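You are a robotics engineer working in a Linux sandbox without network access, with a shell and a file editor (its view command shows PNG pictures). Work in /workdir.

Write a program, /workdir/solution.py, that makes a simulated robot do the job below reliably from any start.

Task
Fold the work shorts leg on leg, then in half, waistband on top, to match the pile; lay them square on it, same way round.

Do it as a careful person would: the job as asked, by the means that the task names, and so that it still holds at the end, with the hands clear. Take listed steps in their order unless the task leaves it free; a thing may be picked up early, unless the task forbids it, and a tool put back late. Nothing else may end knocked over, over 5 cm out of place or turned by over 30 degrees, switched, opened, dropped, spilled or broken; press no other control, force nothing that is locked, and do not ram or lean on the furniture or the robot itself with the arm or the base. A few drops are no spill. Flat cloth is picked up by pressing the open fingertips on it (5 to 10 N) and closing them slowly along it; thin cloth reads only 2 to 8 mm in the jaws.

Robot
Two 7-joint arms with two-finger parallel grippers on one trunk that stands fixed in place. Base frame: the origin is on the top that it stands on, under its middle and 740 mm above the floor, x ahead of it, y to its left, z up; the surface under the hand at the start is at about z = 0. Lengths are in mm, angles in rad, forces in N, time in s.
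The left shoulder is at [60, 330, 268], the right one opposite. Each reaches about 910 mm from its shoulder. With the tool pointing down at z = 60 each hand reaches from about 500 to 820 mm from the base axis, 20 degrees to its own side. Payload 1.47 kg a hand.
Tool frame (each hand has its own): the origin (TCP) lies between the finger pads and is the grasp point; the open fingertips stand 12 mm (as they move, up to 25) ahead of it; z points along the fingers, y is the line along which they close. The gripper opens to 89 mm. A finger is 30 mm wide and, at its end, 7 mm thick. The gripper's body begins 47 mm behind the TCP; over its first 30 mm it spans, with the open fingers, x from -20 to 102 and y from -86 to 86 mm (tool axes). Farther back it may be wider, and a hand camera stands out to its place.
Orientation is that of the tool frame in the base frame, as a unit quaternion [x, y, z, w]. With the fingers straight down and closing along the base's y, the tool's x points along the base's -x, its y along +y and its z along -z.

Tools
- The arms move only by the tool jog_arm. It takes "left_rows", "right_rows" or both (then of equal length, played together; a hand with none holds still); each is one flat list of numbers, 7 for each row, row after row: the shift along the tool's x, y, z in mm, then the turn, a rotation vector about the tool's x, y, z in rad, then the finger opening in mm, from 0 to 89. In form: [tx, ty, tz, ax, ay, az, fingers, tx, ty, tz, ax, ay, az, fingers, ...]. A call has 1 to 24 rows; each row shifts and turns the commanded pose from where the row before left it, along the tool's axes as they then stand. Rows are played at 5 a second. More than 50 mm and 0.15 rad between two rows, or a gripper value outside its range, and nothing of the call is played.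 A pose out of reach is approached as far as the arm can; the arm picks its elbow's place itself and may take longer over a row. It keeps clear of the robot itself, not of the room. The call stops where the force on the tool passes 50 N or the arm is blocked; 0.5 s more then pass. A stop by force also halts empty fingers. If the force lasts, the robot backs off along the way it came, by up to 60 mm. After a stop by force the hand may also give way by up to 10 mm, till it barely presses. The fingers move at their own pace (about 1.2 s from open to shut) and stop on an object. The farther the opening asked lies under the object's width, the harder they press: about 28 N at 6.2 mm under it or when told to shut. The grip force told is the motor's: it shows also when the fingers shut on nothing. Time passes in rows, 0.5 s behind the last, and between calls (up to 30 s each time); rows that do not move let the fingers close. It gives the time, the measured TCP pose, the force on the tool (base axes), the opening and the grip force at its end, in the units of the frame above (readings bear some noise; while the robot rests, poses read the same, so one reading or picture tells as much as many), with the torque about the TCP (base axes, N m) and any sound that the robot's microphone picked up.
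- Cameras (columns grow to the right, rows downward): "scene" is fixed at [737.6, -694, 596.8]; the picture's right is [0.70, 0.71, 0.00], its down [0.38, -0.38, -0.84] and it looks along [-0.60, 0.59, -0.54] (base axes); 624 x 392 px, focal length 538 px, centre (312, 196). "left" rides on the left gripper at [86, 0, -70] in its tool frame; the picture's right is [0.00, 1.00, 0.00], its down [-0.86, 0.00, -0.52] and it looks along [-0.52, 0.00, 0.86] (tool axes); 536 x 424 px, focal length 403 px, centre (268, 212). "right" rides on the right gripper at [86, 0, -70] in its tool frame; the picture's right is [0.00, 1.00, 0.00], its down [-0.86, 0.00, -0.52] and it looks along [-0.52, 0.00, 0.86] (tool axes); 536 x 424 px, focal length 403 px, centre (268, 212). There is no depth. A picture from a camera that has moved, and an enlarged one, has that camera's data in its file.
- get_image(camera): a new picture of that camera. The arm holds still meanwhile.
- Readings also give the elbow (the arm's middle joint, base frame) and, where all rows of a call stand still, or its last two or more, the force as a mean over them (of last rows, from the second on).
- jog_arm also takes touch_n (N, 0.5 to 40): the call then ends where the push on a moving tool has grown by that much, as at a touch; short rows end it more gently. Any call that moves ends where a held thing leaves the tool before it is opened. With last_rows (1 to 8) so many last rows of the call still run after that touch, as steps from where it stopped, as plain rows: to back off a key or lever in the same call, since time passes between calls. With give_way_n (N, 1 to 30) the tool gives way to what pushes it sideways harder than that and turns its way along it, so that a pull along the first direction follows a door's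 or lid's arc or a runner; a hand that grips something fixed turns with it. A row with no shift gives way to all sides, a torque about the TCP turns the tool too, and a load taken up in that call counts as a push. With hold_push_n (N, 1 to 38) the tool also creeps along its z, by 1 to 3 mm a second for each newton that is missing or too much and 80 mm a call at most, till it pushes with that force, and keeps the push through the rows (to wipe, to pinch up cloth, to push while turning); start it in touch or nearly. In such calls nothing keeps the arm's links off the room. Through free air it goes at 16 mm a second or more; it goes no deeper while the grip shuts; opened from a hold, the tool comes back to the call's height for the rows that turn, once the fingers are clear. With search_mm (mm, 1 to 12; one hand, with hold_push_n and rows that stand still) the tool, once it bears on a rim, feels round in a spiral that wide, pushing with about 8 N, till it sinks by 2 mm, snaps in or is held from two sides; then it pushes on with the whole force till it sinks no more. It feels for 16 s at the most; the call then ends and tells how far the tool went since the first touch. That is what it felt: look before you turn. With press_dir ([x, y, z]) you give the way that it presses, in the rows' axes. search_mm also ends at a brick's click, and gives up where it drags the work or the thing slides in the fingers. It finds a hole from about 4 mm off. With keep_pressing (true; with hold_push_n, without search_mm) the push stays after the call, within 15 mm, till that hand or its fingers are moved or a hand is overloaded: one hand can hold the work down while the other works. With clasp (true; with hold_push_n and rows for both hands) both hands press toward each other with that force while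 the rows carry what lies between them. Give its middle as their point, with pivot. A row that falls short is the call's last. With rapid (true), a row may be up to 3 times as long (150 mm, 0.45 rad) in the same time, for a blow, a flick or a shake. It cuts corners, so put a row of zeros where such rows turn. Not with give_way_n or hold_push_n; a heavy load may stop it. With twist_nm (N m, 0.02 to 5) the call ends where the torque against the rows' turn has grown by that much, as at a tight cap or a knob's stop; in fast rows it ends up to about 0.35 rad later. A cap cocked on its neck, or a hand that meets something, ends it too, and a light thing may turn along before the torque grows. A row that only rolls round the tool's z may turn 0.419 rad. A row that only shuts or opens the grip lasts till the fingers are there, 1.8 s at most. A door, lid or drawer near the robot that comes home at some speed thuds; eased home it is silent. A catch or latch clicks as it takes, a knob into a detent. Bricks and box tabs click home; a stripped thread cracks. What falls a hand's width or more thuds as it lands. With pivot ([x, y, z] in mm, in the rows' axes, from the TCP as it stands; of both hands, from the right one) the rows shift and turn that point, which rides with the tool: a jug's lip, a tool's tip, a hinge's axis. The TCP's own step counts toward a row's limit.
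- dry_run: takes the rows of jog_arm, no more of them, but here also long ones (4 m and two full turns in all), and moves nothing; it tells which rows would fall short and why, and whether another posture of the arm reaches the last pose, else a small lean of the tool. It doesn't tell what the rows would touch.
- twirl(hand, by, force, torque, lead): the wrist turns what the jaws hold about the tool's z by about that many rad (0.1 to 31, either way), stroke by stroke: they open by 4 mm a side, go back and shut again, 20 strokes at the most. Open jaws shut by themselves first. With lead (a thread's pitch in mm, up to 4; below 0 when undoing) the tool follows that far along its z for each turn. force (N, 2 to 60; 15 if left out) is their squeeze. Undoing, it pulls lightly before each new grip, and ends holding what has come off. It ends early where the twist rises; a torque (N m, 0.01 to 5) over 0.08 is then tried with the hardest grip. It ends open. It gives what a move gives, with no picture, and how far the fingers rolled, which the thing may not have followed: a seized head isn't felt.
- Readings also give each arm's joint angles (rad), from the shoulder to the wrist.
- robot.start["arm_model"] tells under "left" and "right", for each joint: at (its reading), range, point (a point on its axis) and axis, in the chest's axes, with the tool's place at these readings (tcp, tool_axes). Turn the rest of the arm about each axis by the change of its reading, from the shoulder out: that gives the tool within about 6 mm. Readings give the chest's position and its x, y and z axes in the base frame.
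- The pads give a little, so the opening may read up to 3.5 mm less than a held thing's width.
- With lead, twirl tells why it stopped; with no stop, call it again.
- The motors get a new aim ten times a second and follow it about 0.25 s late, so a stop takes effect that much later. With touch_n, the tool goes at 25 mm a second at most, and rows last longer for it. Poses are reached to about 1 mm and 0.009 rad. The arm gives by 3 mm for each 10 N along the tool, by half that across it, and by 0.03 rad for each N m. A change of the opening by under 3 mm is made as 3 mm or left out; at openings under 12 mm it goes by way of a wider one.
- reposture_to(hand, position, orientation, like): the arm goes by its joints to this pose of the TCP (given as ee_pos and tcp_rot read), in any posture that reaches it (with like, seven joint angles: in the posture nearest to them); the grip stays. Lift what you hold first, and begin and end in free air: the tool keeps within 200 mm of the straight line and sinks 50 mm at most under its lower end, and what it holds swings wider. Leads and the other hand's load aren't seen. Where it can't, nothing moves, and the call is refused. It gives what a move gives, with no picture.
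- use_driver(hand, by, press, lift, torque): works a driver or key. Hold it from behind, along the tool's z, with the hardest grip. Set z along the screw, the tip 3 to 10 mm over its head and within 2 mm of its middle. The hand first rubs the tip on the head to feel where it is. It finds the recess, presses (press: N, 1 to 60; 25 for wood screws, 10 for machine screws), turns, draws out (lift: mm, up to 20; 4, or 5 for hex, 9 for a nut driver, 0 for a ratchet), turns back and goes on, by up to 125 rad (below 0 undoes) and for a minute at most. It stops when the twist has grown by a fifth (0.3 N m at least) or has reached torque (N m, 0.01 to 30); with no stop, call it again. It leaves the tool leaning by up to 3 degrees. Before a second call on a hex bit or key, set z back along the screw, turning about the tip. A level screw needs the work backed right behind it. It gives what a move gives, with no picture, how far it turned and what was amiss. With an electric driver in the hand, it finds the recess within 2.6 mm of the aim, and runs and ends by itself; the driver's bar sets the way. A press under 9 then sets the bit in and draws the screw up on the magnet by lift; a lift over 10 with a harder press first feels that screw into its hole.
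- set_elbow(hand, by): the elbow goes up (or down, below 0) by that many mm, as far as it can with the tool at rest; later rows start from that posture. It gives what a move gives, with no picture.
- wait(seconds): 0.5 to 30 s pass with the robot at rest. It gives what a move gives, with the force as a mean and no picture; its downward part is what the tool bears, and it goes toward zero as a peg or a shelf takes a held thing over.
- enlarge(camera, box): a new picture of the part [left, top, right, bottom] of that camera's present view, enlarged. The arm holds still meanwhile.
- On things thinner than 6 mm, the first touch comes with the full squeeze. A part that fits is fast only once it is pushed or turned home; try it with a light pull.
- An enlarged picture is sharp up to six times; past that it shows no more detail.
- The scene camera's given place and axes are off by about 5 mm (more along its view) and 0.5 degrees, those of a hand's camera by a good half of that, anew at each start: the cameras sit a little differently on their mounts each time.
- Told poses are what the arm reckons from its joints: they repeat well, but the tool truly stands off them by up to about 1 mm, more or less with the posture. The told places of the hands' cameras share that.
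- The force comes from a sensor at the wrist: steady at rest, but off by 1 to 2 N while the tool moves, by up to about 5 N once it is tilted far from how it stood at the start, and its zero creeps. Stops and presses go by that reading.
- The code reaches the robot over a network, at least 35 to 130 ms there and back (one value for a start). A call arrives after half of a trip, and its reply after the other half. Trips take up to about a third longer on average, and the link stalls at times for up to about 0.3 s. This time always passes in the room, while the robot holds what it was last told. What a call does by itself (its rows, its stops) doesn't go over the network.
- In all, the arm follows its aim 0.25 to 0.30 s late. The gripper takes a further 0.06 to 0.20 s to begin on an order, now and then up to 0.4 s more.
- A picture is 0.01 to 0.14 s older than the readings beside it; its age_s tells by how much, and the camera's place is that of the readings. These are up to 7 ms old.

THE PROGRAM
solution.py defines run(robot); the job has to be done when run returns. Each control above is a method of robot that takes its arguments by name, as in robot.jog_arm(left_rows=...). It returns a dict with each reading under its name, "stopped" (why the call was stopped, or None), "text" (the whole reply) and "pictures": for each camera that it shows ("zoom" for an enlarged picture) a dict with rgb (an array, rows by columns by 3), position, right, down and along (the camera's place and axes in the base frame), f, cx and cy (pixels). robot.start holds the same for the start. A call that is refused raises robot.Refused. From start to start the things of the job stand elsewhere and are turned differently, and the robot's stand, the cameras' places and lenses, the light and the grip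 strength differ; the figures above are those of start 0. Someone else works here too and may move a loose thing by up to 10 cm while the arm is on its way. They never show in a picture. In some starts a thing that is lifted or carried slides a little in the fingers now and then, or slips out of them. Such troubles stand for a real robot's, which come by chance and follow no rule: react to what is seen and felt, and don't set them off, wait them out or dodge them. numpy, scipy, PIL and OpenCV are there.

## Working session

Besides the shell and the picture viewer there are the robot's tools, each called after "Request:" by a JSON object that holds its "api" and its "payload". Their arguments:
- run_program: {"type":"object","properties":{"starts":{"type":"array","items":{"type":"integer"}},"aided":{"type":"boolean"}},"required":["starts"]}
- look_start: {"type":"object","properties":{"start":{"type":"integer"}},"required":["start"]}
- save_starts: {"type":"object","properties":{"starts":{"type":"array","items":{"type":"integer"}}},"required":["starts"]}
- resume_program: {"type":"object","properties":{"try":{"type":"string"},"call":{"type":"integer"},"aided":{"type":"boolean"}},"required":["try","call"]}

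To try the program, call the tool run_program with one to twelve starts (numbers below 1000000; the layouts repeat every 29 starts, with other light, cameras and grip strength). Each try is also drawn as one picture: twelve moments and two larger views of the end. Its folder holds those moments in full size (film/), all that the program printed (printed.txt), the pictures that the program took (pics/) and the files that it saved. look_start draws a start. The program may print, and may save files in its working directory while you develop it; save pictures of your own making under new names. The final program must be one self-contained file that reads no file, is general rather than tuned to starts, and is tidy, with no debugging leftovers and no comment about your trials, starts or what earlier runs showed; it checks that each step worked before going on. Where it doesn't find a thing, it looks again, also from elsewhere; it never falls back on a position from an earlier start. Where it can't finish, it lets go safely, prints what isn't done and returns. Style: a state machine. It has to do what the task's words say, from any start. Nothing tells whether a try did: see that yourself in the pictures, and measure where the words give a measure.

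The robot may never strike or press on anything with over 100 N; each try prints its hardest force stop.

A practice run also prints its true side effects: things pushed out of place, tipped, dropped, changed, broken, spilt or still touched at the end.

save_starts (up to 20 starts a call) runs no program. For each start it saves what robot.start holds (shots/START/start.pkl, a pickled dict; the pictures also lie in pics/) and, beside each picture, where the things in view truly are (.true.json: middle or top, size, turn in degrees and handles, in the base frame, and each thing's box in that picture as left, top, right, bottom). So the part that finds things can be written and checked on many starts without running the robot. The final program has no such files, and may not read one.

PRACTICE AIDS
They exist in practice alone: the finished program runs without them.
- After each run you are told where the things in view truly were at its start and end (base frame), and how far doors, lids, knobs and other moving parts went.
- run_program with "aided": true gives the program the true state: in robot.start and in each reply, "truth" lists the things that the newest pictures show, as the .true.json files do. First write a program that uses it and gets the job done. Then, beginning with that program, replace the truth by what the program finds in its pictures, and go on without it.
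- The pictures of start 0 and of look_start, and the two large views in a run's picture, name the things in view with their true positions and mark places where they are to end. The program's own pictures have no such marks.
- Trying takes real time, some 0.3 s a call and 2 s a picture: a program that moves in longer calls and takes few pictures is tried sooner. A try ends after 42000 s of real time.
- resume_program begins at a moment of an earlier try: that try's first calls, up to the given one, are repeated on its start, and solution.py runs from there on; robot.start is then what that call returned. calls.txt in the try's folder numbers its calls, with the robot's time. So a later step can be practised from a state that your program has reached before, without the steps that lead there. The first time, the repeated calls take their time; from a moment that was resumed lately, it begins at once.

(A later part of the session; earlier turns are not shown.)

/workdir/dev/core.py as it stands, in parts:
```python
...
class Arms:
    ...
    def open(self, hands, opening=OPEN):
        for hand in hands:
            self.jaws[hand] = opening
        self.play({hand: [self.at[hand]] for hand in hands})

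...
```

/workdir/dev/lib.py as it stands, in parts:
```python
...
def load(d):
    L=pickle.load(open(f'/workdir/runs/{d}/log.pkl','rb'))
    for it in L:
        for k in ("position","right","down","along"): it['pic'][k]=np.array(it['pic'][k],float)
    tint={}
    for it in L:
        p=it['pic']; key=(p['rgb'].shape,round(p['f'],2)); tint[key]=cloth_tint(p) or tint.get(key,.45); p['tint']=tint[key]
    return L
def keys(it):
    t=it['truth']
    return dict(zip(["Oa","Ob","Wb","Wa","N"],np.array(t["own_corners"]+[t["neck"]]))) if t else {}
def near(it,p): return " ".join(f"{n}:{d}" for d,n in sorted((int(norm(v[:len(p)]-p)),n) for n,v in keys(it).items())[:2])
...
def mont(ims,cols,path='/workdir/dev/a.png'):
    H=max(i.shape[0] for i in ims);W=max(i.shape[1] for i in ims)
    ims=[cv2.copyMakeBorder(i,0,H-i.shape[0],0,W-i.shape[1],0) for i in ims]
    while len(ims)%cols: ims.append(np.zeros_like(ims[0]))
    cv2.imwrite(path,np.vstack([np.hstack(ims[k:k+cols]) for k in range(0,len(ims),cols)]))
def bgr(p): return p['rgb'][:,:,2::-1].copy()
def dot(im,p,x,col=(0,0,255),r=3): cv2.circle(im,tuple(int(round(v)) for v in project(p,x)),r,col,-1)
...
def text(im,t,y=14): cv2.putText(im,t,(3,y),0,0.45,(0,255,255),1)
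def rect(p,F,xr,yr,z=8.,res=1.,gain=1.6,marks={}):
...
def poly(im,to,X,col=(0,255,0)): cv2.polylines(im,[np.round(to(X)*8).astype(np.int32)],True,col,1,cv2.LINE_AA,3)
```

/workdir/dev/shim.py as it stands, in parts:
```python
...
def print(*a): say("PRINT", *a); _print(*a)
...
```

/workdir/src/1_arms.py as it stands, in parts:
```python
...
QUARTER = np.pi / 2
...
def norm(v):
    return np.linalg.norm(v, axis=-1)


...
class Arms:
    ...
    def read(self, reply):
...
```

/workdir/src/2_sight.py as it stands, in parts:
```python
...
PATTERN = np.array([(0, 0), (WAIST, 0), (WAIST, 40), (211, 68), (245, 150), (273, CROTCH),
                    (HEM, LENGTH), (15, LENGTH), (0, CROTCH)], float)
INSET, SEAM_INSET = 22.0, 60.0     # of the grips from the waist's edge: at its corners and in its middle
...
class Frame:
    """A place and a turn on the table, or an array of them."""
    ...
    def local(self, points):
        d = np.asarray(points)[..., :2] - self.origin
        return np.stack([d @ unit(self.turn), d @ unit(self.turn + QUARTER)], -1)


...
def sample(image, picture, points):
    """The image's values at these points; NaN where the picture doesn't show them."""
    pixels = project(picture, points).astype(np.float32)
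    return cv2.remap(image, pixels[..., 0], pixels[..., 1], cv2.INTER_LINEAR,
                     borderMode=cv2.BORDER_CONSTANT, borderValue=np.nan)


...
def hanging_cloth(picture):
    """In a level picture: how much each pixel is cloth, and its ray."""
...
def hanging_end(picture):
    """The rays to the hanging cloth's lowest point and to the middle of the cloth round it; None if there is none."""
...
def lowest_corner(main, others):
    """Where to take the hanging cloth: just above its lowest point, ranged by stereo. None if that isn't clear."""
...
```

Request:
{"api": "run_program", "payload": {"starts": [27,23,11,8,2,17], "aided": true}}

```text
start 27: the program ran to its end; ended at 264 s after 124 calls; force stops 0; side effects: none; picture: runs/020_start27/film.png
truly, at the start (base frame, mm): blue work shorts middle [375.0, -10.0, 27.0], its own corners (two of the hem, then the upper outer ends) [[350.0, 43.0, 2.0], [306.0, -75.0, 1.0], [326.0, -20.0, 13.0], [294.0, 27.0, 1.0]], the middle of its top edge [297.0, -129.0, 33.0], 24% lying open; folded work shorts middle [322.0, 342.0, 24.0], turned 98.0 degrees; folded work shorts middle [340.0, 341.0, 8.0], turned 95.0 degrees
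truly, at the end (base frame, mm): blue work shorts middle [328.0, -125.0, 5.0], its own corners (two of the hem, then the upper outer ends) [[308.0, 222.0, 42.0], [636.0, -173.0, -77.0], [335.0, -372.0, 2.0], [38.0, -133.0, 7.0]], the middle of its top edge [169.0, -269.0, 2.0], 86% lying open
hang: no low corner is seen

start 23: the program ran to its end; ended at 175 s after 85 calls; force stops 0; side effects: work shorts is still touched; picture: runs/020_start23/film.png
truly, at the start (base frame, mm): blue work shorts middle [327.0, -39.0, 27.0], its own corners (two of the hem, then the upper outer ends) [[276.0, -11.0, 2.0], [307.0, -131.0, 1.0], [292.0, -76.0, 13.0], [239.0, -56.0, 1.0]], the middle of its top edge [331.0, -181.0, 33.0], 24% lying open; folded work shorts middle [301.0, 391.0, 24.0], turned 101.0 degrees; folded work shorts middle [318.0, 389.0, 8.0], turned 98.0 degrees
truly, at the end (base frame, mm): blue work shorts middle [320.0, 70.0, 67.0], its own corners (two of the hem, then the upper outer ends) [[260.0, 89.0, 57.0], [356.0, -29.0, 234.0], [236.0, 71.0, 47.0], [237.0, 215.0, 8.0]], the middle of its top edge [261.0, 154.0, 66.0], 16% lying open; folded work shorts middle [301.0, 391.0, 24.0], turned 101.0 degrees; folded work shorts middle [318.0, 389.0, 8.0], turned 98.0 degrees
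hang: the cloth left the right hand
lay_by_waist: the cloth left the right hand
hang: the cloth left the left hand

start 11: the program ran to its end; ended at 251 s after 112 calls; force stops 0; side effects: none; picture: runs/020_start11/film.png
truly, at the start (base frame, mm): blue work shorts middle [318.0, -52.0, 27.0], its own corners (two of the hem, then the upper outer ends) [[274.0, -16.0, 2.0], [283.0, -140.0, 1.0], [278.0, -83.0, 13.0], [230.0, -54.0, 1.0]], the middle of its top edge [297.0, -193.0, 34.0], 24% lying open; folded work shorts middle [321.0, 357.0, 24.0], turned 73.0 degrees; folded work shorts middle [331.0, 342.0, 8.0], turned 70.0 degrees
truly, at the end (base frame, mm): blue work shorts middle [332.0, -74.0, 3.0], its own corners (two of the hem, then the upper outer ends) [[628.0, 53.0, -62.0], [385.0, -438.0, 14.0], [41.0, -132.0, 3.0], [226.0, 194.0, 25.0]], the middle of its top edge [126.0, 39.0, 3.0], 93% lying open; folded work shorts middle [321.0, 357.0, 24.0], turned 73.0 degrees; folded work shorts middle [331.0, 342.0, 8.0], turned 70.0 degrees

start 8: the program ran to its end; ended at 218 s after 97 calls; force stops 0; side effects: none; picture: runs/020_start8/film.png
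truly, at the start (base frame, mm): blue work shorts middle [309.0, -142.0, 27.0], its own corners (two of the hem, then the upper outer ends) [[283.0, -90.0, 1.0], [243.0, -208.0, 1.0], [261.0, -153.0, 13.0], [227.0, -109.0, 1.0]], the middle of its top edge [235.0, -263.0, 33.0], 24% lying open; folded work shorts middle [299.0, 250.0, 24.0], turned 82.0 degrees; folded work shorts middle [316.0, 241.0, 8.0], turned 80.0 degrees
truly, at the end (base frame, mm): blue work shorts middle [312.0, -70.0, 6.0], its own corners (two of the hem, then the upper outer ends) [[579.0, 75.0, -104.0], [386.0, -432.0, 11.0], [20.0, -131.0, 6.0], [215.0, 190.0, 51.0]], the middle of its top edge [111.0, 42.0, 3.0], 88% lying open
hang: the cloth left the right hand

start 2: the program ran to its end; ended at 181 s after 88 calls; force stops 0; side effects: work shorts is still touched; picture: runs/020_start2/film.png
truly, at the start (base frame, mm): blue work shorts middle [241.0, -52.0, 27.0], its own corners (two of the hem, then the upper outer ends) [[227.0, 4.0, 2.0], [160.0, -101.0, 1.0], [191.0, -52.0, 13.0], [169.0, 0.0, 1.0]], the middle of its top edge [139.0, -152.0, 33.0], 24% lying open; folded work shorts middle [500.0, 425.0, 24.0], turned 46.0 degrees; folded work shorts middle [515.0, 414.0, 8.0], turned 44.0 degrees
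truly, at the end (base frame, mm): blue work shorts middle [365.0, 14.0, 528.0], its own corners (two of the hem, then the upper outer ends) [[342.0, 35.0, 855.0], [308.0, -69.0, 266.0], [425.0, -28.0, 278.0], [291.0, 43.0, 485.0]], the middle of its top edge [422.0, 77.0, 373.0], 13% lying open
hang: no low corner is seen
take_tips: a hand did not get to its place
hang: no low corner is seen

start 17: the program ran to its end; ended at 271 s after 124 calls; force stops 0; side effects: none; picture: runs/020_start17/film.png
truly, at the start (base frame, mm): blue work shorts middle [288.0, -98.0, 27.0], its own corners (two of the hem, then the upper outer ends) [[255.0, -51.0, 2.0], [230.0, -172.0, 1.0], [241.0, -116.0, 13.0], [202.0, -75.0, 1.0]], the middle of its top edge [230.0, -228.0, 34.0], 24% lying open; folded work shorts middle [317.0, 421.0, 24.0], turned 91.0 degrees; folded work shorts middle [336.0, 423.0, 8.0], turned 88.0 degrees
truly, at the end (base frame, mm): blue work shorts middle [346.0, -16.0, 4.0], its own corners (two of the hem, then the upper outer ends) [[622.0, 186.0, -48.0], [471.0, -366.0, 17.0], [78.0, -129.0, 2.0], [198.0, 226.0, 12.0]], the middle of its top edge [128.0, 57.0, 2.0], 92% lying open; folded work shorts middle [317.0, 421.0, 24.0], turned 91.0 degrees; folded work shorts middle [336.0, 423.0, 8.0], turned 88.0 degrees
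hang: the cloth left the right hand
hang: no low corner is seen
hang: the cloth left the left hand
```

```bash
cd /workdir; for s in 27 23 11 8 2 17; do echo "== $s"; grep -v -E "^(SURVEY|PICK|HANG|real)" runs/020_start$s/say.txt | cut -c1-150; done; python3 dev/show.py 6 0.55 lay_by_hems,lay_by_waist,take_tips runs/020_start{27,23,11,8,2,17}
```

```text
== 27
  pinch r334,-126 N:37 Ob:58
  shut #10 t26 r336,-124,41 w7.4 F8
  corner 389,23,452 Oa:32 Ob:129 L437 held N:34 Wb:112
  grab #21 t45 l387,15,452 w8.6 F2 r337,-40,881 w6.6 F2
   ~l #25 w8.2>4.3 z843
PRINT hang: no low corner is seen
RECOVER #32 t64 l341,4,881 w4.3 F2
  corner 362,-99,244 Ob:27 Wb:107 L644 held Oa:35 Wa:458
  grab #45 t84 l340,3,879 w4.3 F2 r360,-92,245 w1.6 F0
  taut 540 T0.7
LAY_BY_HEMS #49 t95 l379,250,540 w3.9 F1 r379,-290,540 w1.6 F1
  lay 460,-120 10
  laid #54 t106 l414,146,36 w4.3 F9 r506,-385,35 w1.6 F1
  seen 0.61 Oa399,185,13 Ob541,-402,8 Wb280,-305,2 Wa128,26,16 N155,-157,2
LAY_BY_WAIST #59 t117
  pinch l142,2 Wa:27 N:159 r264,-327 Wb:27 N:202
  shut #63 t132 l143,0,28 w9.8 F7 r265,-327,29 w3.5 F6
   ~l #68 w8.6>3.1 z478
  taut 403 T8.3
  lay 200,-240 230
 ! wound left 74 66,-89,62 [-0.4, -0.4, 1.9, 2.4, 0.6, 0.7, 0.4]
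  laid #76 t155 l45,-110,34 w3.1 F7 r356,-370,36 w3.9 F8
  seen 0.84 Oa359,221,40 Ob633,-207,-78 Wb348,-310,3 Wa32,-120,8 N170,-228,1
  seen 0.84 Oa359,221,40 Ob633,-207,-78 Wb348,-310,3 Wa32,-120,8 N170,-228,1
TAKE_TIPS #83 t165
  pinch l262,146 Oa:122 Wa:351 r577,-248 Ob:69 Wb:237
  shut #87 t184 l263,146,27 w3.9 F7 r580,-245,28 w4.7 F7
   ~l #88 w3.9>2.3 z398
  taut 541 T1.8
LAY_BY_HEMS #91 t193 l389,251,530 w2.3 F2 r390,-289,530 w3.9 F2
  lay 480,-120 10
  laid #96 t205 l434,146,37 w2.3 F4 r528,-385,36 w3.9 F6
  seen 0.41 Oa434,185,19 Ob508,-427,10 Wb368,-323,8 Wa273,25,10 N307,-149,2
LAY_BY_WAIST #101 t214
  pinch l306,23 Wa:32 N:171 r386,-309 Wb:22 Ob:169
  shut #105 t231 l308,21,28 w6.2 F7 r389,-309,28 w7.4 F8
   ~l #106 w6.2>4.3 z476
   ~r #106 w7.4>4.7 z476
  taut 379 T9.1
  lay 200,-240 230
 ! wound left 115 76,-96,61 [-0.5, -0.3, 2.0, 2.4, 0.5, 0.7, 0.5]
  laid #117 t253 l55,-118,35 w4.3 F7 r346,-363,35 w4.7 F7
  seen 0.86 Oa308,222,42 Ob636,-173,-77 Wb335,-372,2 Wa38,-133,7 N169,-269,2
  seen 0.86 Oa308,222,42 Ob636,-173,-77 Wb335,-372,2 Wa38,-133,7 N169,-269,2
LATE
END #124 t264
== 23
  pinch l198,70 Oa:112 Wa:132
  shut #10 t24 l199,68,34 w8.0 F7
  corner 329,-91,350 Ob:26 Wb:130 L538 held Oa:158 Wa:181
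PRINT hang: the cloth left the right hand
RECOVER #21 t40 l341,1,880 w6.3 F3 r327,-83,350 w0.0 F1
  corner 342,-97,342 Ob:29 Wb:133 L547 held Oa:158 Wa:181
  grab #34 t62 l341,3,880 w6.3 F4 r340,-89,342 w4.5 F1
  corner 341,-53,225 Oa:30 Wa:80 L656 held Ob:39 Wb:448
  grab #48 t88 l338,-62,224 w1.8 F2 r339,-42,880 w3.8 F2
  taut 540 T1.0
LAY_BY_HEMS #52 t98 l381,249,541 w1.8 F1 r381,-291,541 w3.8 F2
  lay 460,-100 10
  laid #57 t108 l413,167,33 w1.8 F0 r507,-366,35 w3.8 F3
  seen 0.61 Oa369,148,8 Ob527,-387,2 Wb190,-350,4 Wa149,24,11 N157,-160,2
LAY_BY_WAIST #62 t118
  pinch l169,14 Wa:22 N:174 r211,-335 Wb:26 N:182
PRINT lay_by_waist: the cloth left the right hand
RECOVER #66 t137 l172,13,28 w9.1 F7 r209,-333,29 w0.0 F7
 ! short recover 69 right : row 4 (row 4: the arm would meet the robot's body; short by 9.0 mm and 0.017 rad) 169,14,197 208,-333,188
 ! wound right 75 296,-312,250 [-1.4, -0.6, 0.5, 2.6, 0.9, 1.9, 0.5]
  corner 355,17,220 Ob:35 Oa:190 L660 held Wa:32 N:190
 ! wound right 79 379,-83,194 [-1.1, -0.3, 1.2, 2.5, 1.3, 1.5, 0.7]
  grab #81 t166 l340,2,879 w8.4 F4 r353,25,220 w3.1 F1
   ~l #82 w8.4>0.0 z833
 ! stop hang 82 stopped in row 4 (left hand): the held thing left the tool; the commanded pose is now the measured one
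PRINT hang: the cloth left the left hand
RECOVER #82 t167 l345,51,833 w0.0 F2 r357,-33,264 w3.1 F1
LATE
END #85 t175 r357,-32,264 w3.1 F1
== 11
  pinch l204,80 Oa:118 Wa:136
  shut #10 t24 l206,77,32 w8.8 F8
   ~l #11 w8.8>7.2 z417
  corner 414,-22,333 Ob:58 Wb:102 L551 held Oa:172 Wa:191
  grab #21 t44 l341,3,879 w6.0 F2 r412,-14,333 w6.8 F1
   ~l #22 w6.0>4.4 z578
   ~r #22 w6.8>4.0 z518
  corner 313,28,248 Wa:16 Oa:44 L637 held Ob:29 Wb:428
  grab #35 t68 l311,20,248 w2.4 F1 r339,-40,881 w3.6 F3
  taut 540 T0.8
LAY_BY_HEMS #39 t78 l381,249,540 w2.4 F2 r379,-291,540 w3.6 F1
  lay 540,-120 0
  laid #44 t90 l541,149,37 w2.4 F7 r541,-390,35 w3.6 F2
  seen 0.42 Oa530,164,9 Ob512,-435,1 Wb615,-100,-113 Wa513,158,50 N593,41,1
TAKE_TIPS #49 t101
  pinch l422,117 Wa:99 Oa:117 r496,-405 Ob:34 Wb:327
  shut #53 t116 l425,117,29 w5.2 F6 r500,-405,30 w4.4 F8
  taut 540 T0.9
LAY_BY_HEMS #57 t125 l390,250,530 w4.8 F2 r389,-290,530 w4.0 F1
  lay 540,-120 0
  laid #62 t136 l540,150,36 w4.8 F5 r540,-389,35 w4.0 F3
  seen 0.4 Oa460,152,9 Ob516,-419,4 Wb494,-113,3 Wa593,194,8 N469,47,2
TAKE_TIPS #69 t150
  pinch l430,143 Oa:31 N:103 r524,-398 Ob:22 Wb:286
 ! wound left 70 430,143,181 [-1.0, -0.6, 1.3, 2.3, 0.6, 1.1, 1.7]
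 ! wound right 70 525,-398,151 [1.8, -0.3, -1.9, 2.2, -0.3, 0.9, 1.5]
  shut #73 t166 l432,141,31 w6.0 F7 r525,-398,24 w8.4 F8
   ~r #74 w8.4>4.4 z397
  taut 540 T0.5
LAY_BY_HEMS #77 t174 l391,250,530 w5.6 F1 r390,-290,530 w4.4 F1
  lay 540,-120 0
 ! wound left 78 255,151,506 [-0.7, -0.8, 0.6, 1.6, 0.5, 2.2, 1.5]
 ! wound right 80 510,-389,59 [1.7, -0.8, -1.8, 2.2, -1.0, 1.0, 2.1]
  laid #82 t186 l540,150,38 w6.4 F8 r540,-390,34 w4.0 F1
 ! reposture right 86 [-0.9, -0.5, -0.0, 2.2, -0.0, 1.4, -0.3]
 ! reposture left 87 [-0.9, -0.5, -0.0, 2.2, -0.0, 1.4, -0.3]
  seen 0.51 Oa532,152,9 Ob529,-415,1 Wb323,-285,1 Wa355,87,21 N326,-96,2
LAY_BY_WAIST #89 t203
  pinch l367,74 Wa:17 N:174 r337,-276 Wb:16 N:180
 ! wound left 90 366,76,150 [-0.8, -0.8, 1.4, 2.4, 0.9, 1.2, 1.5]
  shut #93 t217 l369,72,28 w4.0 F8 r340,-276,28 w4.8 F7
  taut 368 T8.9
  lay 160,20 150
  laid #105 t239 l253,180,66 w3.6 F11 r68,-137,68 w4.4 F12
  seen 0.93 Oa628,53,-62 Ob385,-438,14 Wb41,-132,3 Wa226,194,25 N126,39,3
  seen 0.93 Oa628,53,-62 Ob385,-438,14 Wb41,-132,3 Wa226,194,25 N126,39,3
LATE
END #112 t251
== 8
  pinch l260,24 Oa:116 Wa:137
  shut #10 t24 l262,21,33 w11.9 F8
   ~l #11 w11.9>10.5 z417
  corner 387,51,362 Ob:43 Wb:148 L522 held Oa:141 Wa:226
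  grab #21 t45 l341,2,879 w10.0 F3 r386,59,362 w4.3 F3
   ~l #22 w10.0>5.7 z579
   ~r #24 w4.3>0.0 z541
 ! stop hang 24 stopped in row 1 (right hand): the held thing left the tool; the commanded pose is now the measured one
PRINT hang: the cloth left the right hand
RECOVER #24 t53 r381,-202,541 w0.0 F0
  pinch r386,-254 Ob:34 Wb:119
  shut #36 t86 r387,-253,33 w4.1 F7
   ~r #37 w4.1>2.7 z417
  corner 298,29,187 Oa:31 Wa:142 L699 held Ob:20 Wb:469
  grab #47 t107 l296,22,188 w3.2 F0 r340,-42,881 w2.4 F1
  corner 250,157,231 Ob:65 Wb:167 L674 held Oa:39 Wa:443
  grab #61 t134 l341,3,881 w3.2 F3 r247,165,231 w1.6 F2
  taut 541 T0.9
LAY_BY_HEMS #65 t144 l380,251,540 w3.2 F1 r382,-290,541 w1.6 F1
  lay 480,-220 0
  laid #70 t156 l480,50,34 w3.2 F1 r481,-490,34 w1.6 F1
  seen 0.55 Oa452,102,9 Ob462,-483,3 Wb236,-409,6 Wa244,-27,15 N231,-213,2
LAY_BY_WAIST #75 t167
  pinch l262,-40 Wa:22 N:175 r260,-396 Wb:26 N:185
 ! wound left 76 260,-40,150 [-0.5, -0.6, 1.4, 2.3, 0.7, 1.0, 2.1]
  shut #79 t187 l264,-41,28 w5.1 F7 r261,-396,29 w5.9 F7
   ~r #80 w5.9>4.3 z477
  taut 371 T8.2
  lay 140,20 150
  laid #90 t206 l234,180,67 w5.1 F10 r46,-140,66 w4.3 F10
  seen 0.88 Oa579,75,-104 Ob386,-432,11 Wb20,-131,6 Wa215,190,51 N111,42,3
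  seen 0.88 Oa579,75,-104 Ob386,-432,11 Wb20,-131,6 Wa215,190,51 N111,42,3
LATE
END #97 t218
== 2
  pinch l234,122 Oa:118 Wa:138
  shut #10 t24 l237,119,33 w11.2 F8
  corner 354,88,367 Ob:37 Wb:121 L517 held Oa:155 Wa:223
  grab #21 t43 l337,42,881 w9.7 F2 r352,95,368 w3.3 F1
   ~l #22 w9.7>6.4 z566
PRINT hang: no low corner is seen
RECOVER #32 t62 r341,-3,881 w3.3 F2
  corner 302,3,245 Oa:71 Wa:101 L635 held Ob:26 Wb:455
  grab #45 t84 l300,-5,246 w2.0 F2 r341,-4,880 w3.3 F2
  taut 540 T0.5
LAY_BY_HEMS #49 t95 l378,290,539 w2.0 F1 r382,-250,540 w3.3 F2
  lay 400,400 10
 ! wound left 50 72,616,504 [0.0, -0.8, -0.6, 1.6, -0.5, 2.2, 0.9]
  laid #54 t106 l352,666,34 w2.0 F0 r447,135,36 w3.3 F5
 ! reposture left 58 [-0.9, -0.5, -0.0, 2.2, -0.0, 1.4, -0.3]
  seen 0.57 Oa334,689,2 Ob449,122,12 Wb181,161,1 Wa112,519,21 N125,330,2
TAKE_TIPS #60 t120
  seen 0.57 Oa334,689,2 Ob449,122,12 Wb181,161,1 Wa112,519,21 N125,330,2
  pinch l355,670 Oa:28 Wa:286 r168,270 N:74 Wb:109
 ! short take_tips 64 right : row 1 (row 1: the arm would meet the other arm; short by 35.0 mm and 0.052 rad) 354,668,149 197,251,156
PRINT take_tips: a hand did not get to its place
RECOVER #64 t132
 ! stop recover 67 stopped in row 2 (left hand): the arm was blocked (arm near the other arm); the commanded pose is now the meas
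 ! short recover 67 right : row 1 (row 1: the arm would meet the other arm; short by 7.0 mm and 0.0 rad) 355,669,156 197,251,162
  pinch l354,668 Oa:29 Wa:284
  shut #77 t164 l355,669,27 w3.5 F7
PRINT hang: no low corner is seen
RECOVER #85 t175 l340,42,878 w3.5 F2
LATE
END #88 t181 l340,42,878 w3.5 F2
== 17
  pinch l220,58 Oa:114 Wa:134
 ! wound left 9 220,57,28 [-0.4, -0.5, 1.6, 2.7, 1.0, 0.7, 0.8]
  shut #10 t25 l220,56,32 w10.8 F9
   ~l #11 w10.8>7.8 z417
  corner 399,11,375 Ob:29 Wb:125 L508 held Oa:137 Wa:224
  grab #21 t46 l341,2,880 w6.8 F2 r398,19,375 w4.0 F2
   ~l #22 w6.8>5.3 z578
   ~r #25 w4.0>0.0 z735
 ! stop hang 25 stopped in row 16 (right hand): the held thing left the tool; the commanded pose is now the measured one
PRINT hang: the cloth left the right hand
RECOVER #25 t59 r366,-108,735 w0.0 F2
  pinch l446,6 Oa:14 Wa:187
  shut #37 t88 l447,5,31 w4.7 F7
   ~l #38 w4.7>3.1 z416
PRINT hang: no low corner is seen
RECOVER #45 t100 l341,4,880 w3.1 F2
  corner 384,-101,252 Ob:31 Wb:118 L638 held Oa:40 Wa:436
  grab #58 t121 l341,2,879 w3.1 F2 r382,-93,252 w3.7 F3
  corner 313,-91,226 Oa:42 Wa:84 L657 held Ob:34 Wb:454
  grab #72 t152 l311,-99,226 w1.9 F1 r340,-41,881 w3.7 F2
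   ~l #74 w1.9>0.0 z542
PRINT hang: the cloth left the left hand
RECOVER #74 t159 l381,210,542 w0.0 F0 r381,-250,540 w3.7 F1
  corner 401,-66,217 Oa:40 Wa:128 L664 held Ob:34 Wb:457
  grab #88 t188 l400,-74,216 w3.1 F0 r339,-41,878 w3.7 F2
  taut 541 T0.6
LAY_BY_HEMS #92 t198 l379,251,539 w2.8 F1 r380,-290,541 w3.7 F1
  lay 480,-80 10
  laid #97 t209 l433,186,34 w2.8 F1 r526,-346,34 w3.7 F1
  seen 0.52 Oa399,186,2 Ob548,-372,2 Wb215,-266,7 Wa247,106,11 N230,-76,2
LAY_BY_WAIST #102 t219
  pinch l266,94 Wa:22 Oa:161 r242,-257 Wb:28 N:181
  shut #106 t238 l268,92,28 w7.8 F7 r244,-256,30 w9.9 F6
   ~l #107 w7.8>5.3 z476
  taut 368 T8.4
  lay 160,40 160
  laid #117 t259 l224,212,35 w5.3 F8 r96,-132,34 w9.6 F8
  seen 0.92 Oa622,186,-48 Ob471,-366,17 Wb78,-129,2 Wa198,226,12 N128,57,2
  seen 0.92 Oa622,186,-48 Ob471,-366,17 Wb78,-129,2 Wa198,226,12 N128,57,2
LATE
END #124 t270
```

View /workdir/dev/a.png

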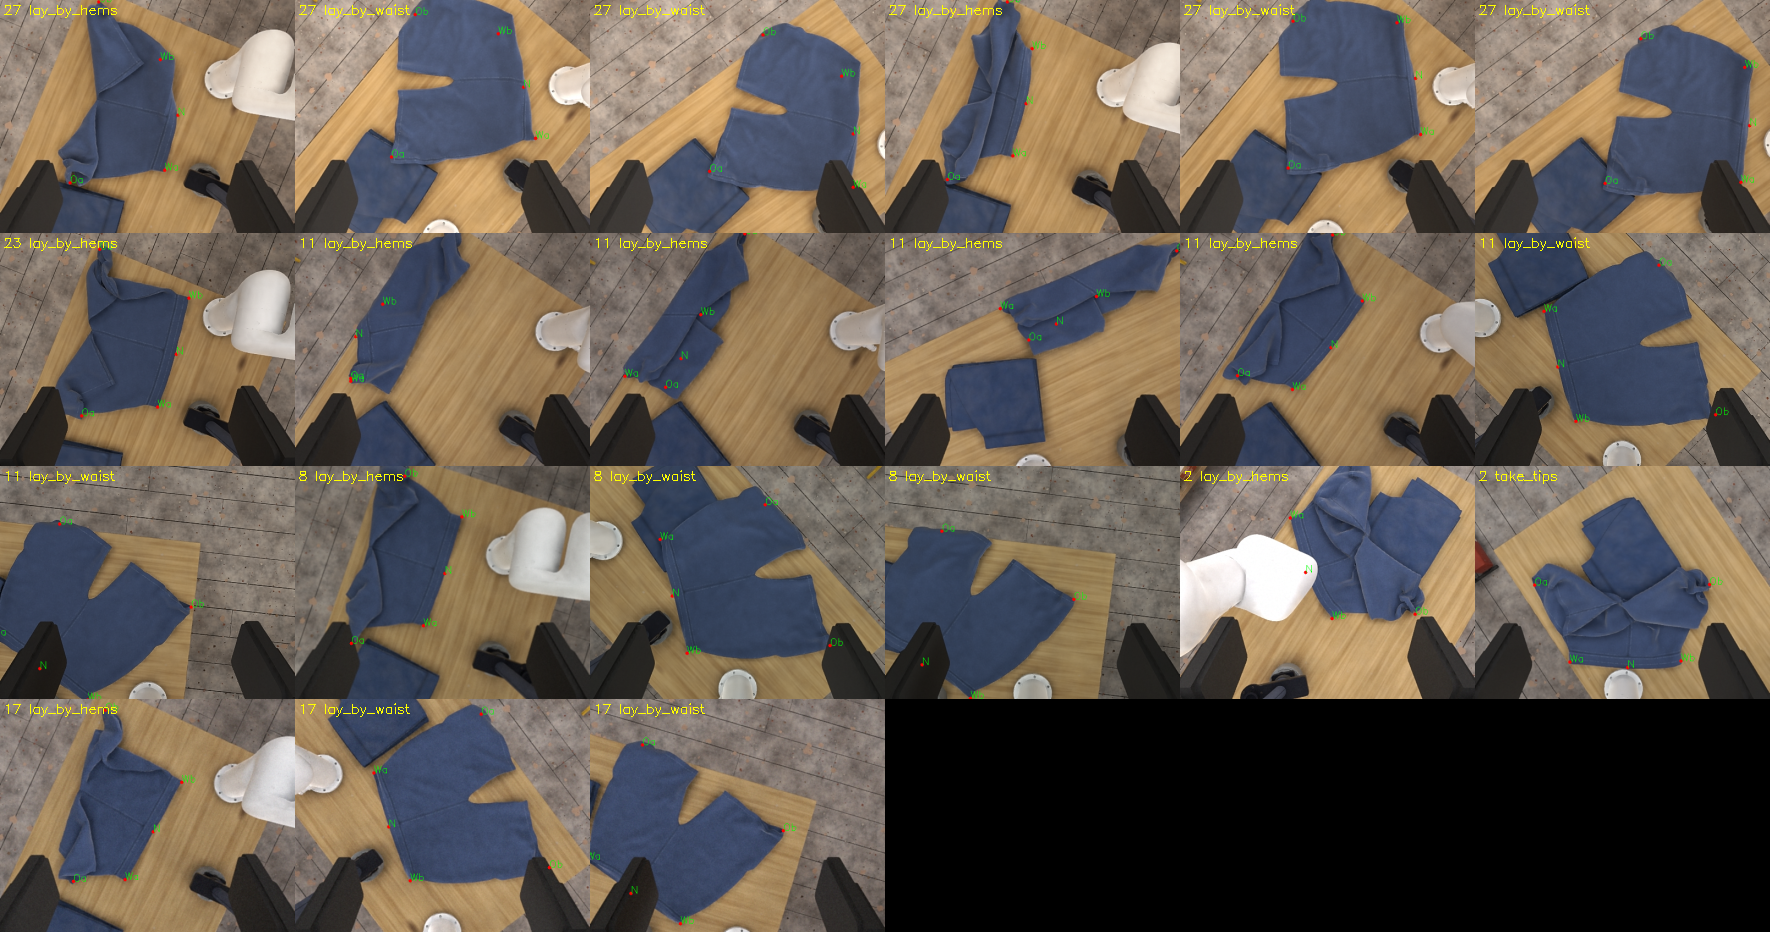

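```bash
cd /workdir
grep -h real runs/020_*/say.txt; python3 - <<'E'
exec(open('/workdir/dev/lib.py').read())
ims=[]
for d in ('020_start27','020_start11','020_start8','020_start17'):
  L=load(d); W=[x for x in L if x['tag']=='lay_by_waist' and 'notes' in x]
  for it in W[::2]:
    lane=Frame(*it['notes']['lane']); print(d,it['call'])
    im,to=rect(it['pic'],Frame(lane.origin,lane.turn-QUARTER),(-340,340),(-510,60),res=1.1,marks=keys(it))
    for s in (1,-1): poly(im,to,lane(INSET+8-PATTERN[:,1],s*PATTERN[:,0]))
    ims.append(im)
mont(ims,3)
E
```

```text
real 3504
real 3581
real 1955
real 2645
real 3781
real 3001
020_start27 81
020_start27 122
020_start11 110
020_start8 95
020_start17 122
```

View /workdir/dev/a.png

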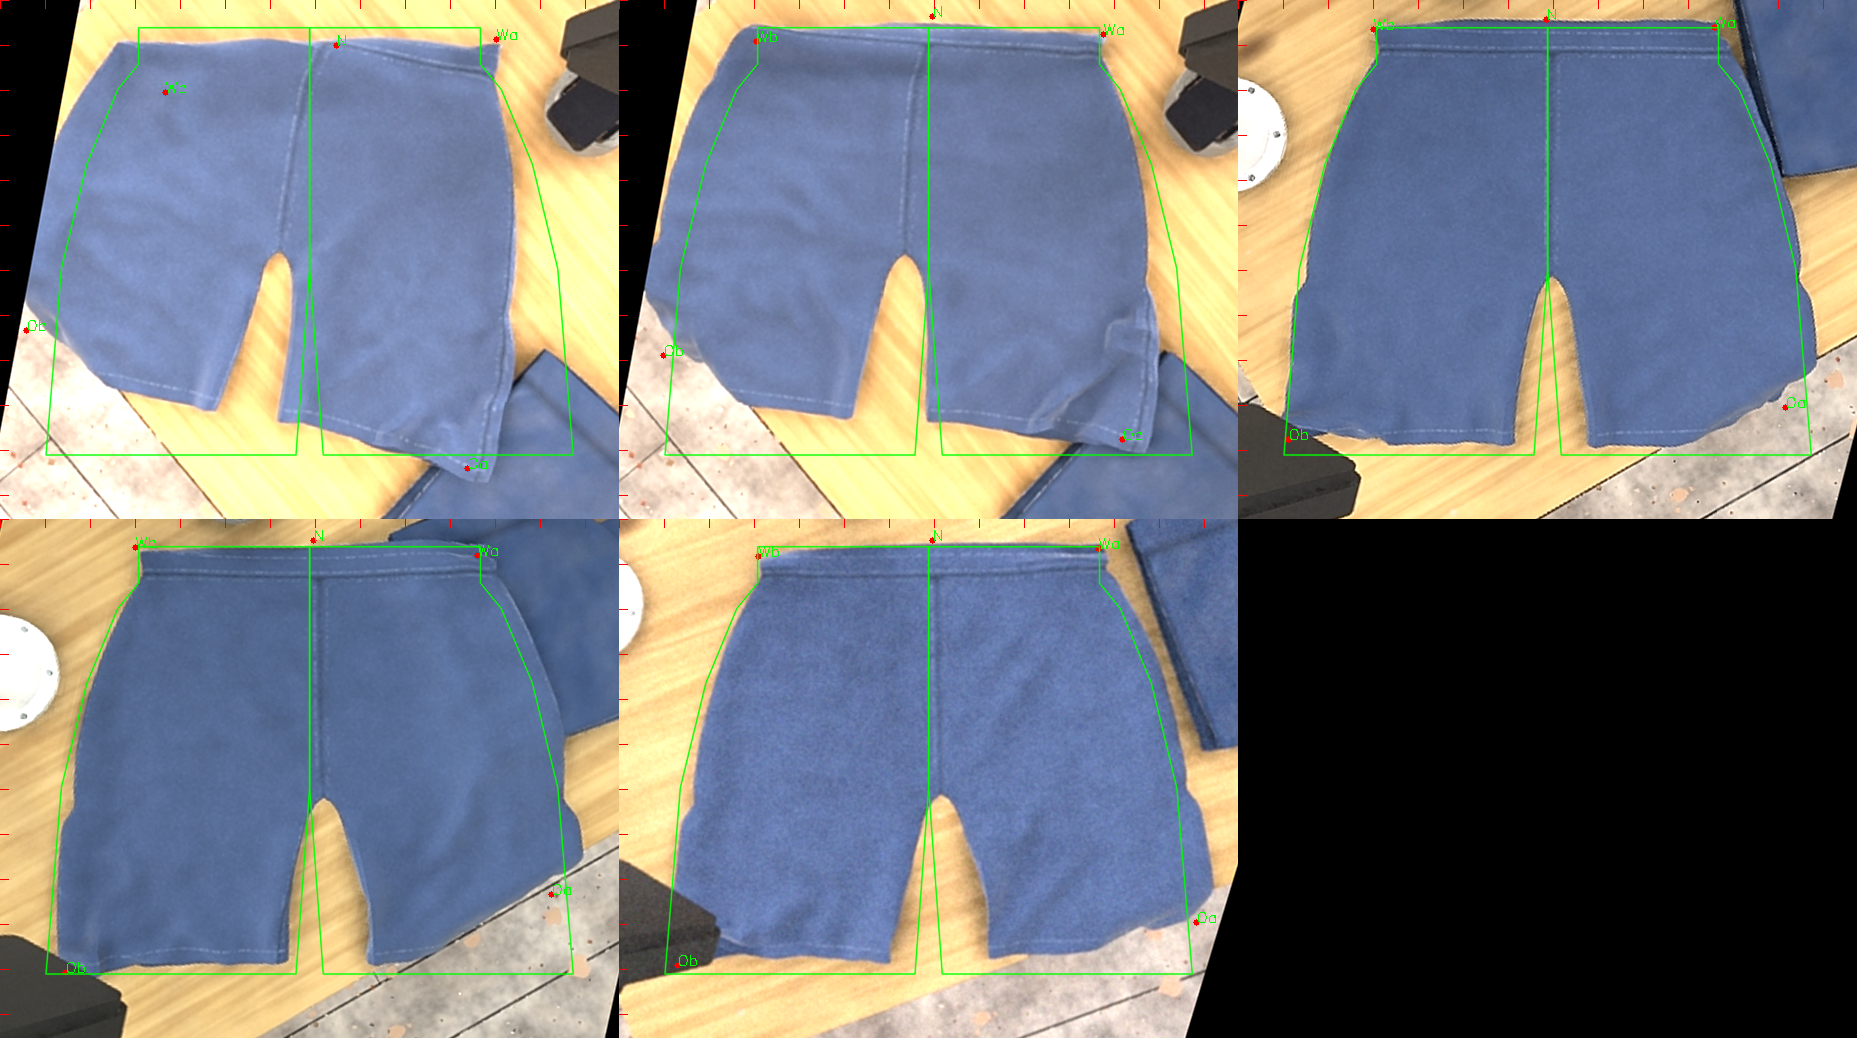

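```bash
cd /workdir && python3 - <<'E'
exec(open('/workdir/dev/lib.py').read())
ims=[]
for d in ('020_start27','020_start23','020_start11','020_start8','020_start17'):
  L=load(d)
  for it in L:
    if it['tag']=='lay_by_hems' and 'notes' in it and 'lane' in it['notes']:
      lane=Frame(*it['notes']['lane']); k=keys(it)
      if lane.local(k['N'])[0]>-120: continue
      im,to=rect(it['pic'],Frame(lane.origin,lane.turn+QUARTER),(-300,300),(0,400),res=1.2,marks=k); text(im,d,24); ims.append(im)
    if it['tag']=='held' and d=='020_start27': ims.append(cv2.resize(bgr(it['pic']),(500,314)))
for f in sorted(glob.glob('runs/020_start27/film/*'))[1:9:2]: im=cv2.resize(cv2.imread(f),(500,314)); text(im,f[-10:]); ims.append(im)
mont(ims,4)
E
```

```text
(no output)
```

View /workdir/dev/a.png

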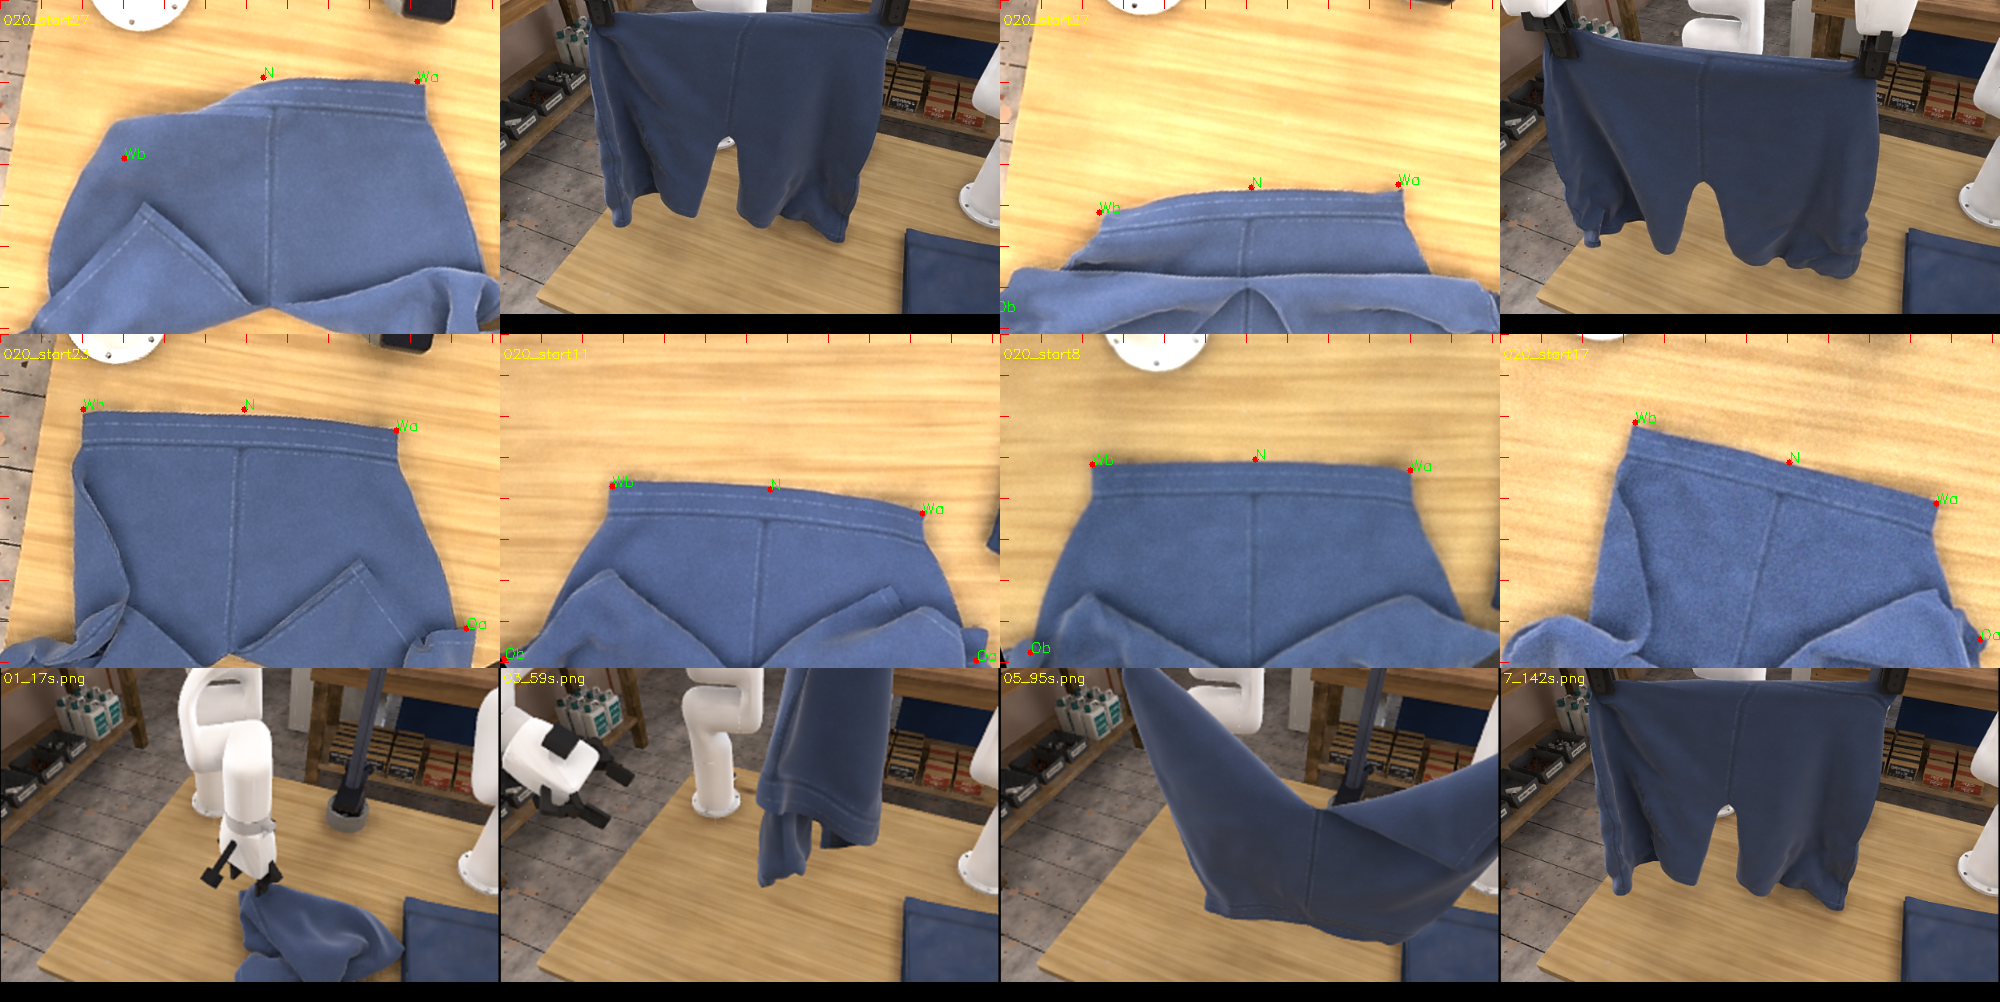

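```bash
cd /workdir && cat > dev/th.py <<'E'
exec(open('/workdir/dev/lib.py').read())
def triples(d):
    L=[x for x in load(d) if x['tag']=='hang']
    return [L[i:i+3] for i in range(0,len(L)-2,3)]
def curve(main,others):
    end=hanging_end(main)
    if end is None: return None
    tip,inner=end
    shade,rays=hanging_cloth(main)
    near_=(norm(rays-tip)<0.1)&~np.isnan(shade)
    w=np.exp(-(norm(rays[near_]-tip)/0.06)**2)
    ranges=1.0/np.linspace(1/680.,1/190.,200)
    pts=main["position"]+ranges[:,None,None]*rays[near_]
    e=np.array([abs(sample(hanging_cloth(p)[0],p,pts)-shade[near_]) for p in others])
    cost=np.nan_to_num(e,nan=.15).mean(0)@w/w.sum(); b=np.argmin(cost)
    return main['position']+ranges[b]*tip,cost[b],np.median(cost),ranges[b]
if __name__=='__main__':
  ims=[]
  for d in sys.argv[1:]:
    for T in triples(d):
      P=[t['pic'] for t in T]
      C=[lowest_corner(m,[p for p in P if p is not m]) for m in P[:0:-1]]
      good=[c for c in C if c is not None]
      if len(good)==2 and norm(good[0]-good[1])<35: continue
      for t in T:
        m=t['pic']; c=curve(m,[p for p in P if p is not m]); im=bgr(m)
        sh=hanging_cloth(m)[0]; cs,_=cv2.findContours((sh>.5).astype(np.uint8),1,1); cv2.drawContours(im,cs,-1,(0,255,0),1)
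        if c: dot(im,m,c[0])
        im=cv2.resize(im[::-1,::-1].copy(),None,fx=.6,fy=.6,interpolation=cv2.INTER_AREA)
        text(im,f"{d[9:]} #{t['call']} "+(f"{c[1]:.2f}/{c[2]:.2f} r{c[3]:.0f} {near(t,c[0])}" if c else 'none')); ims.append(im)
  mont(ims,6)
E
python3 dev/th.py 020_start{27,23,11,8,2,17}
```

```text
(no output)
```

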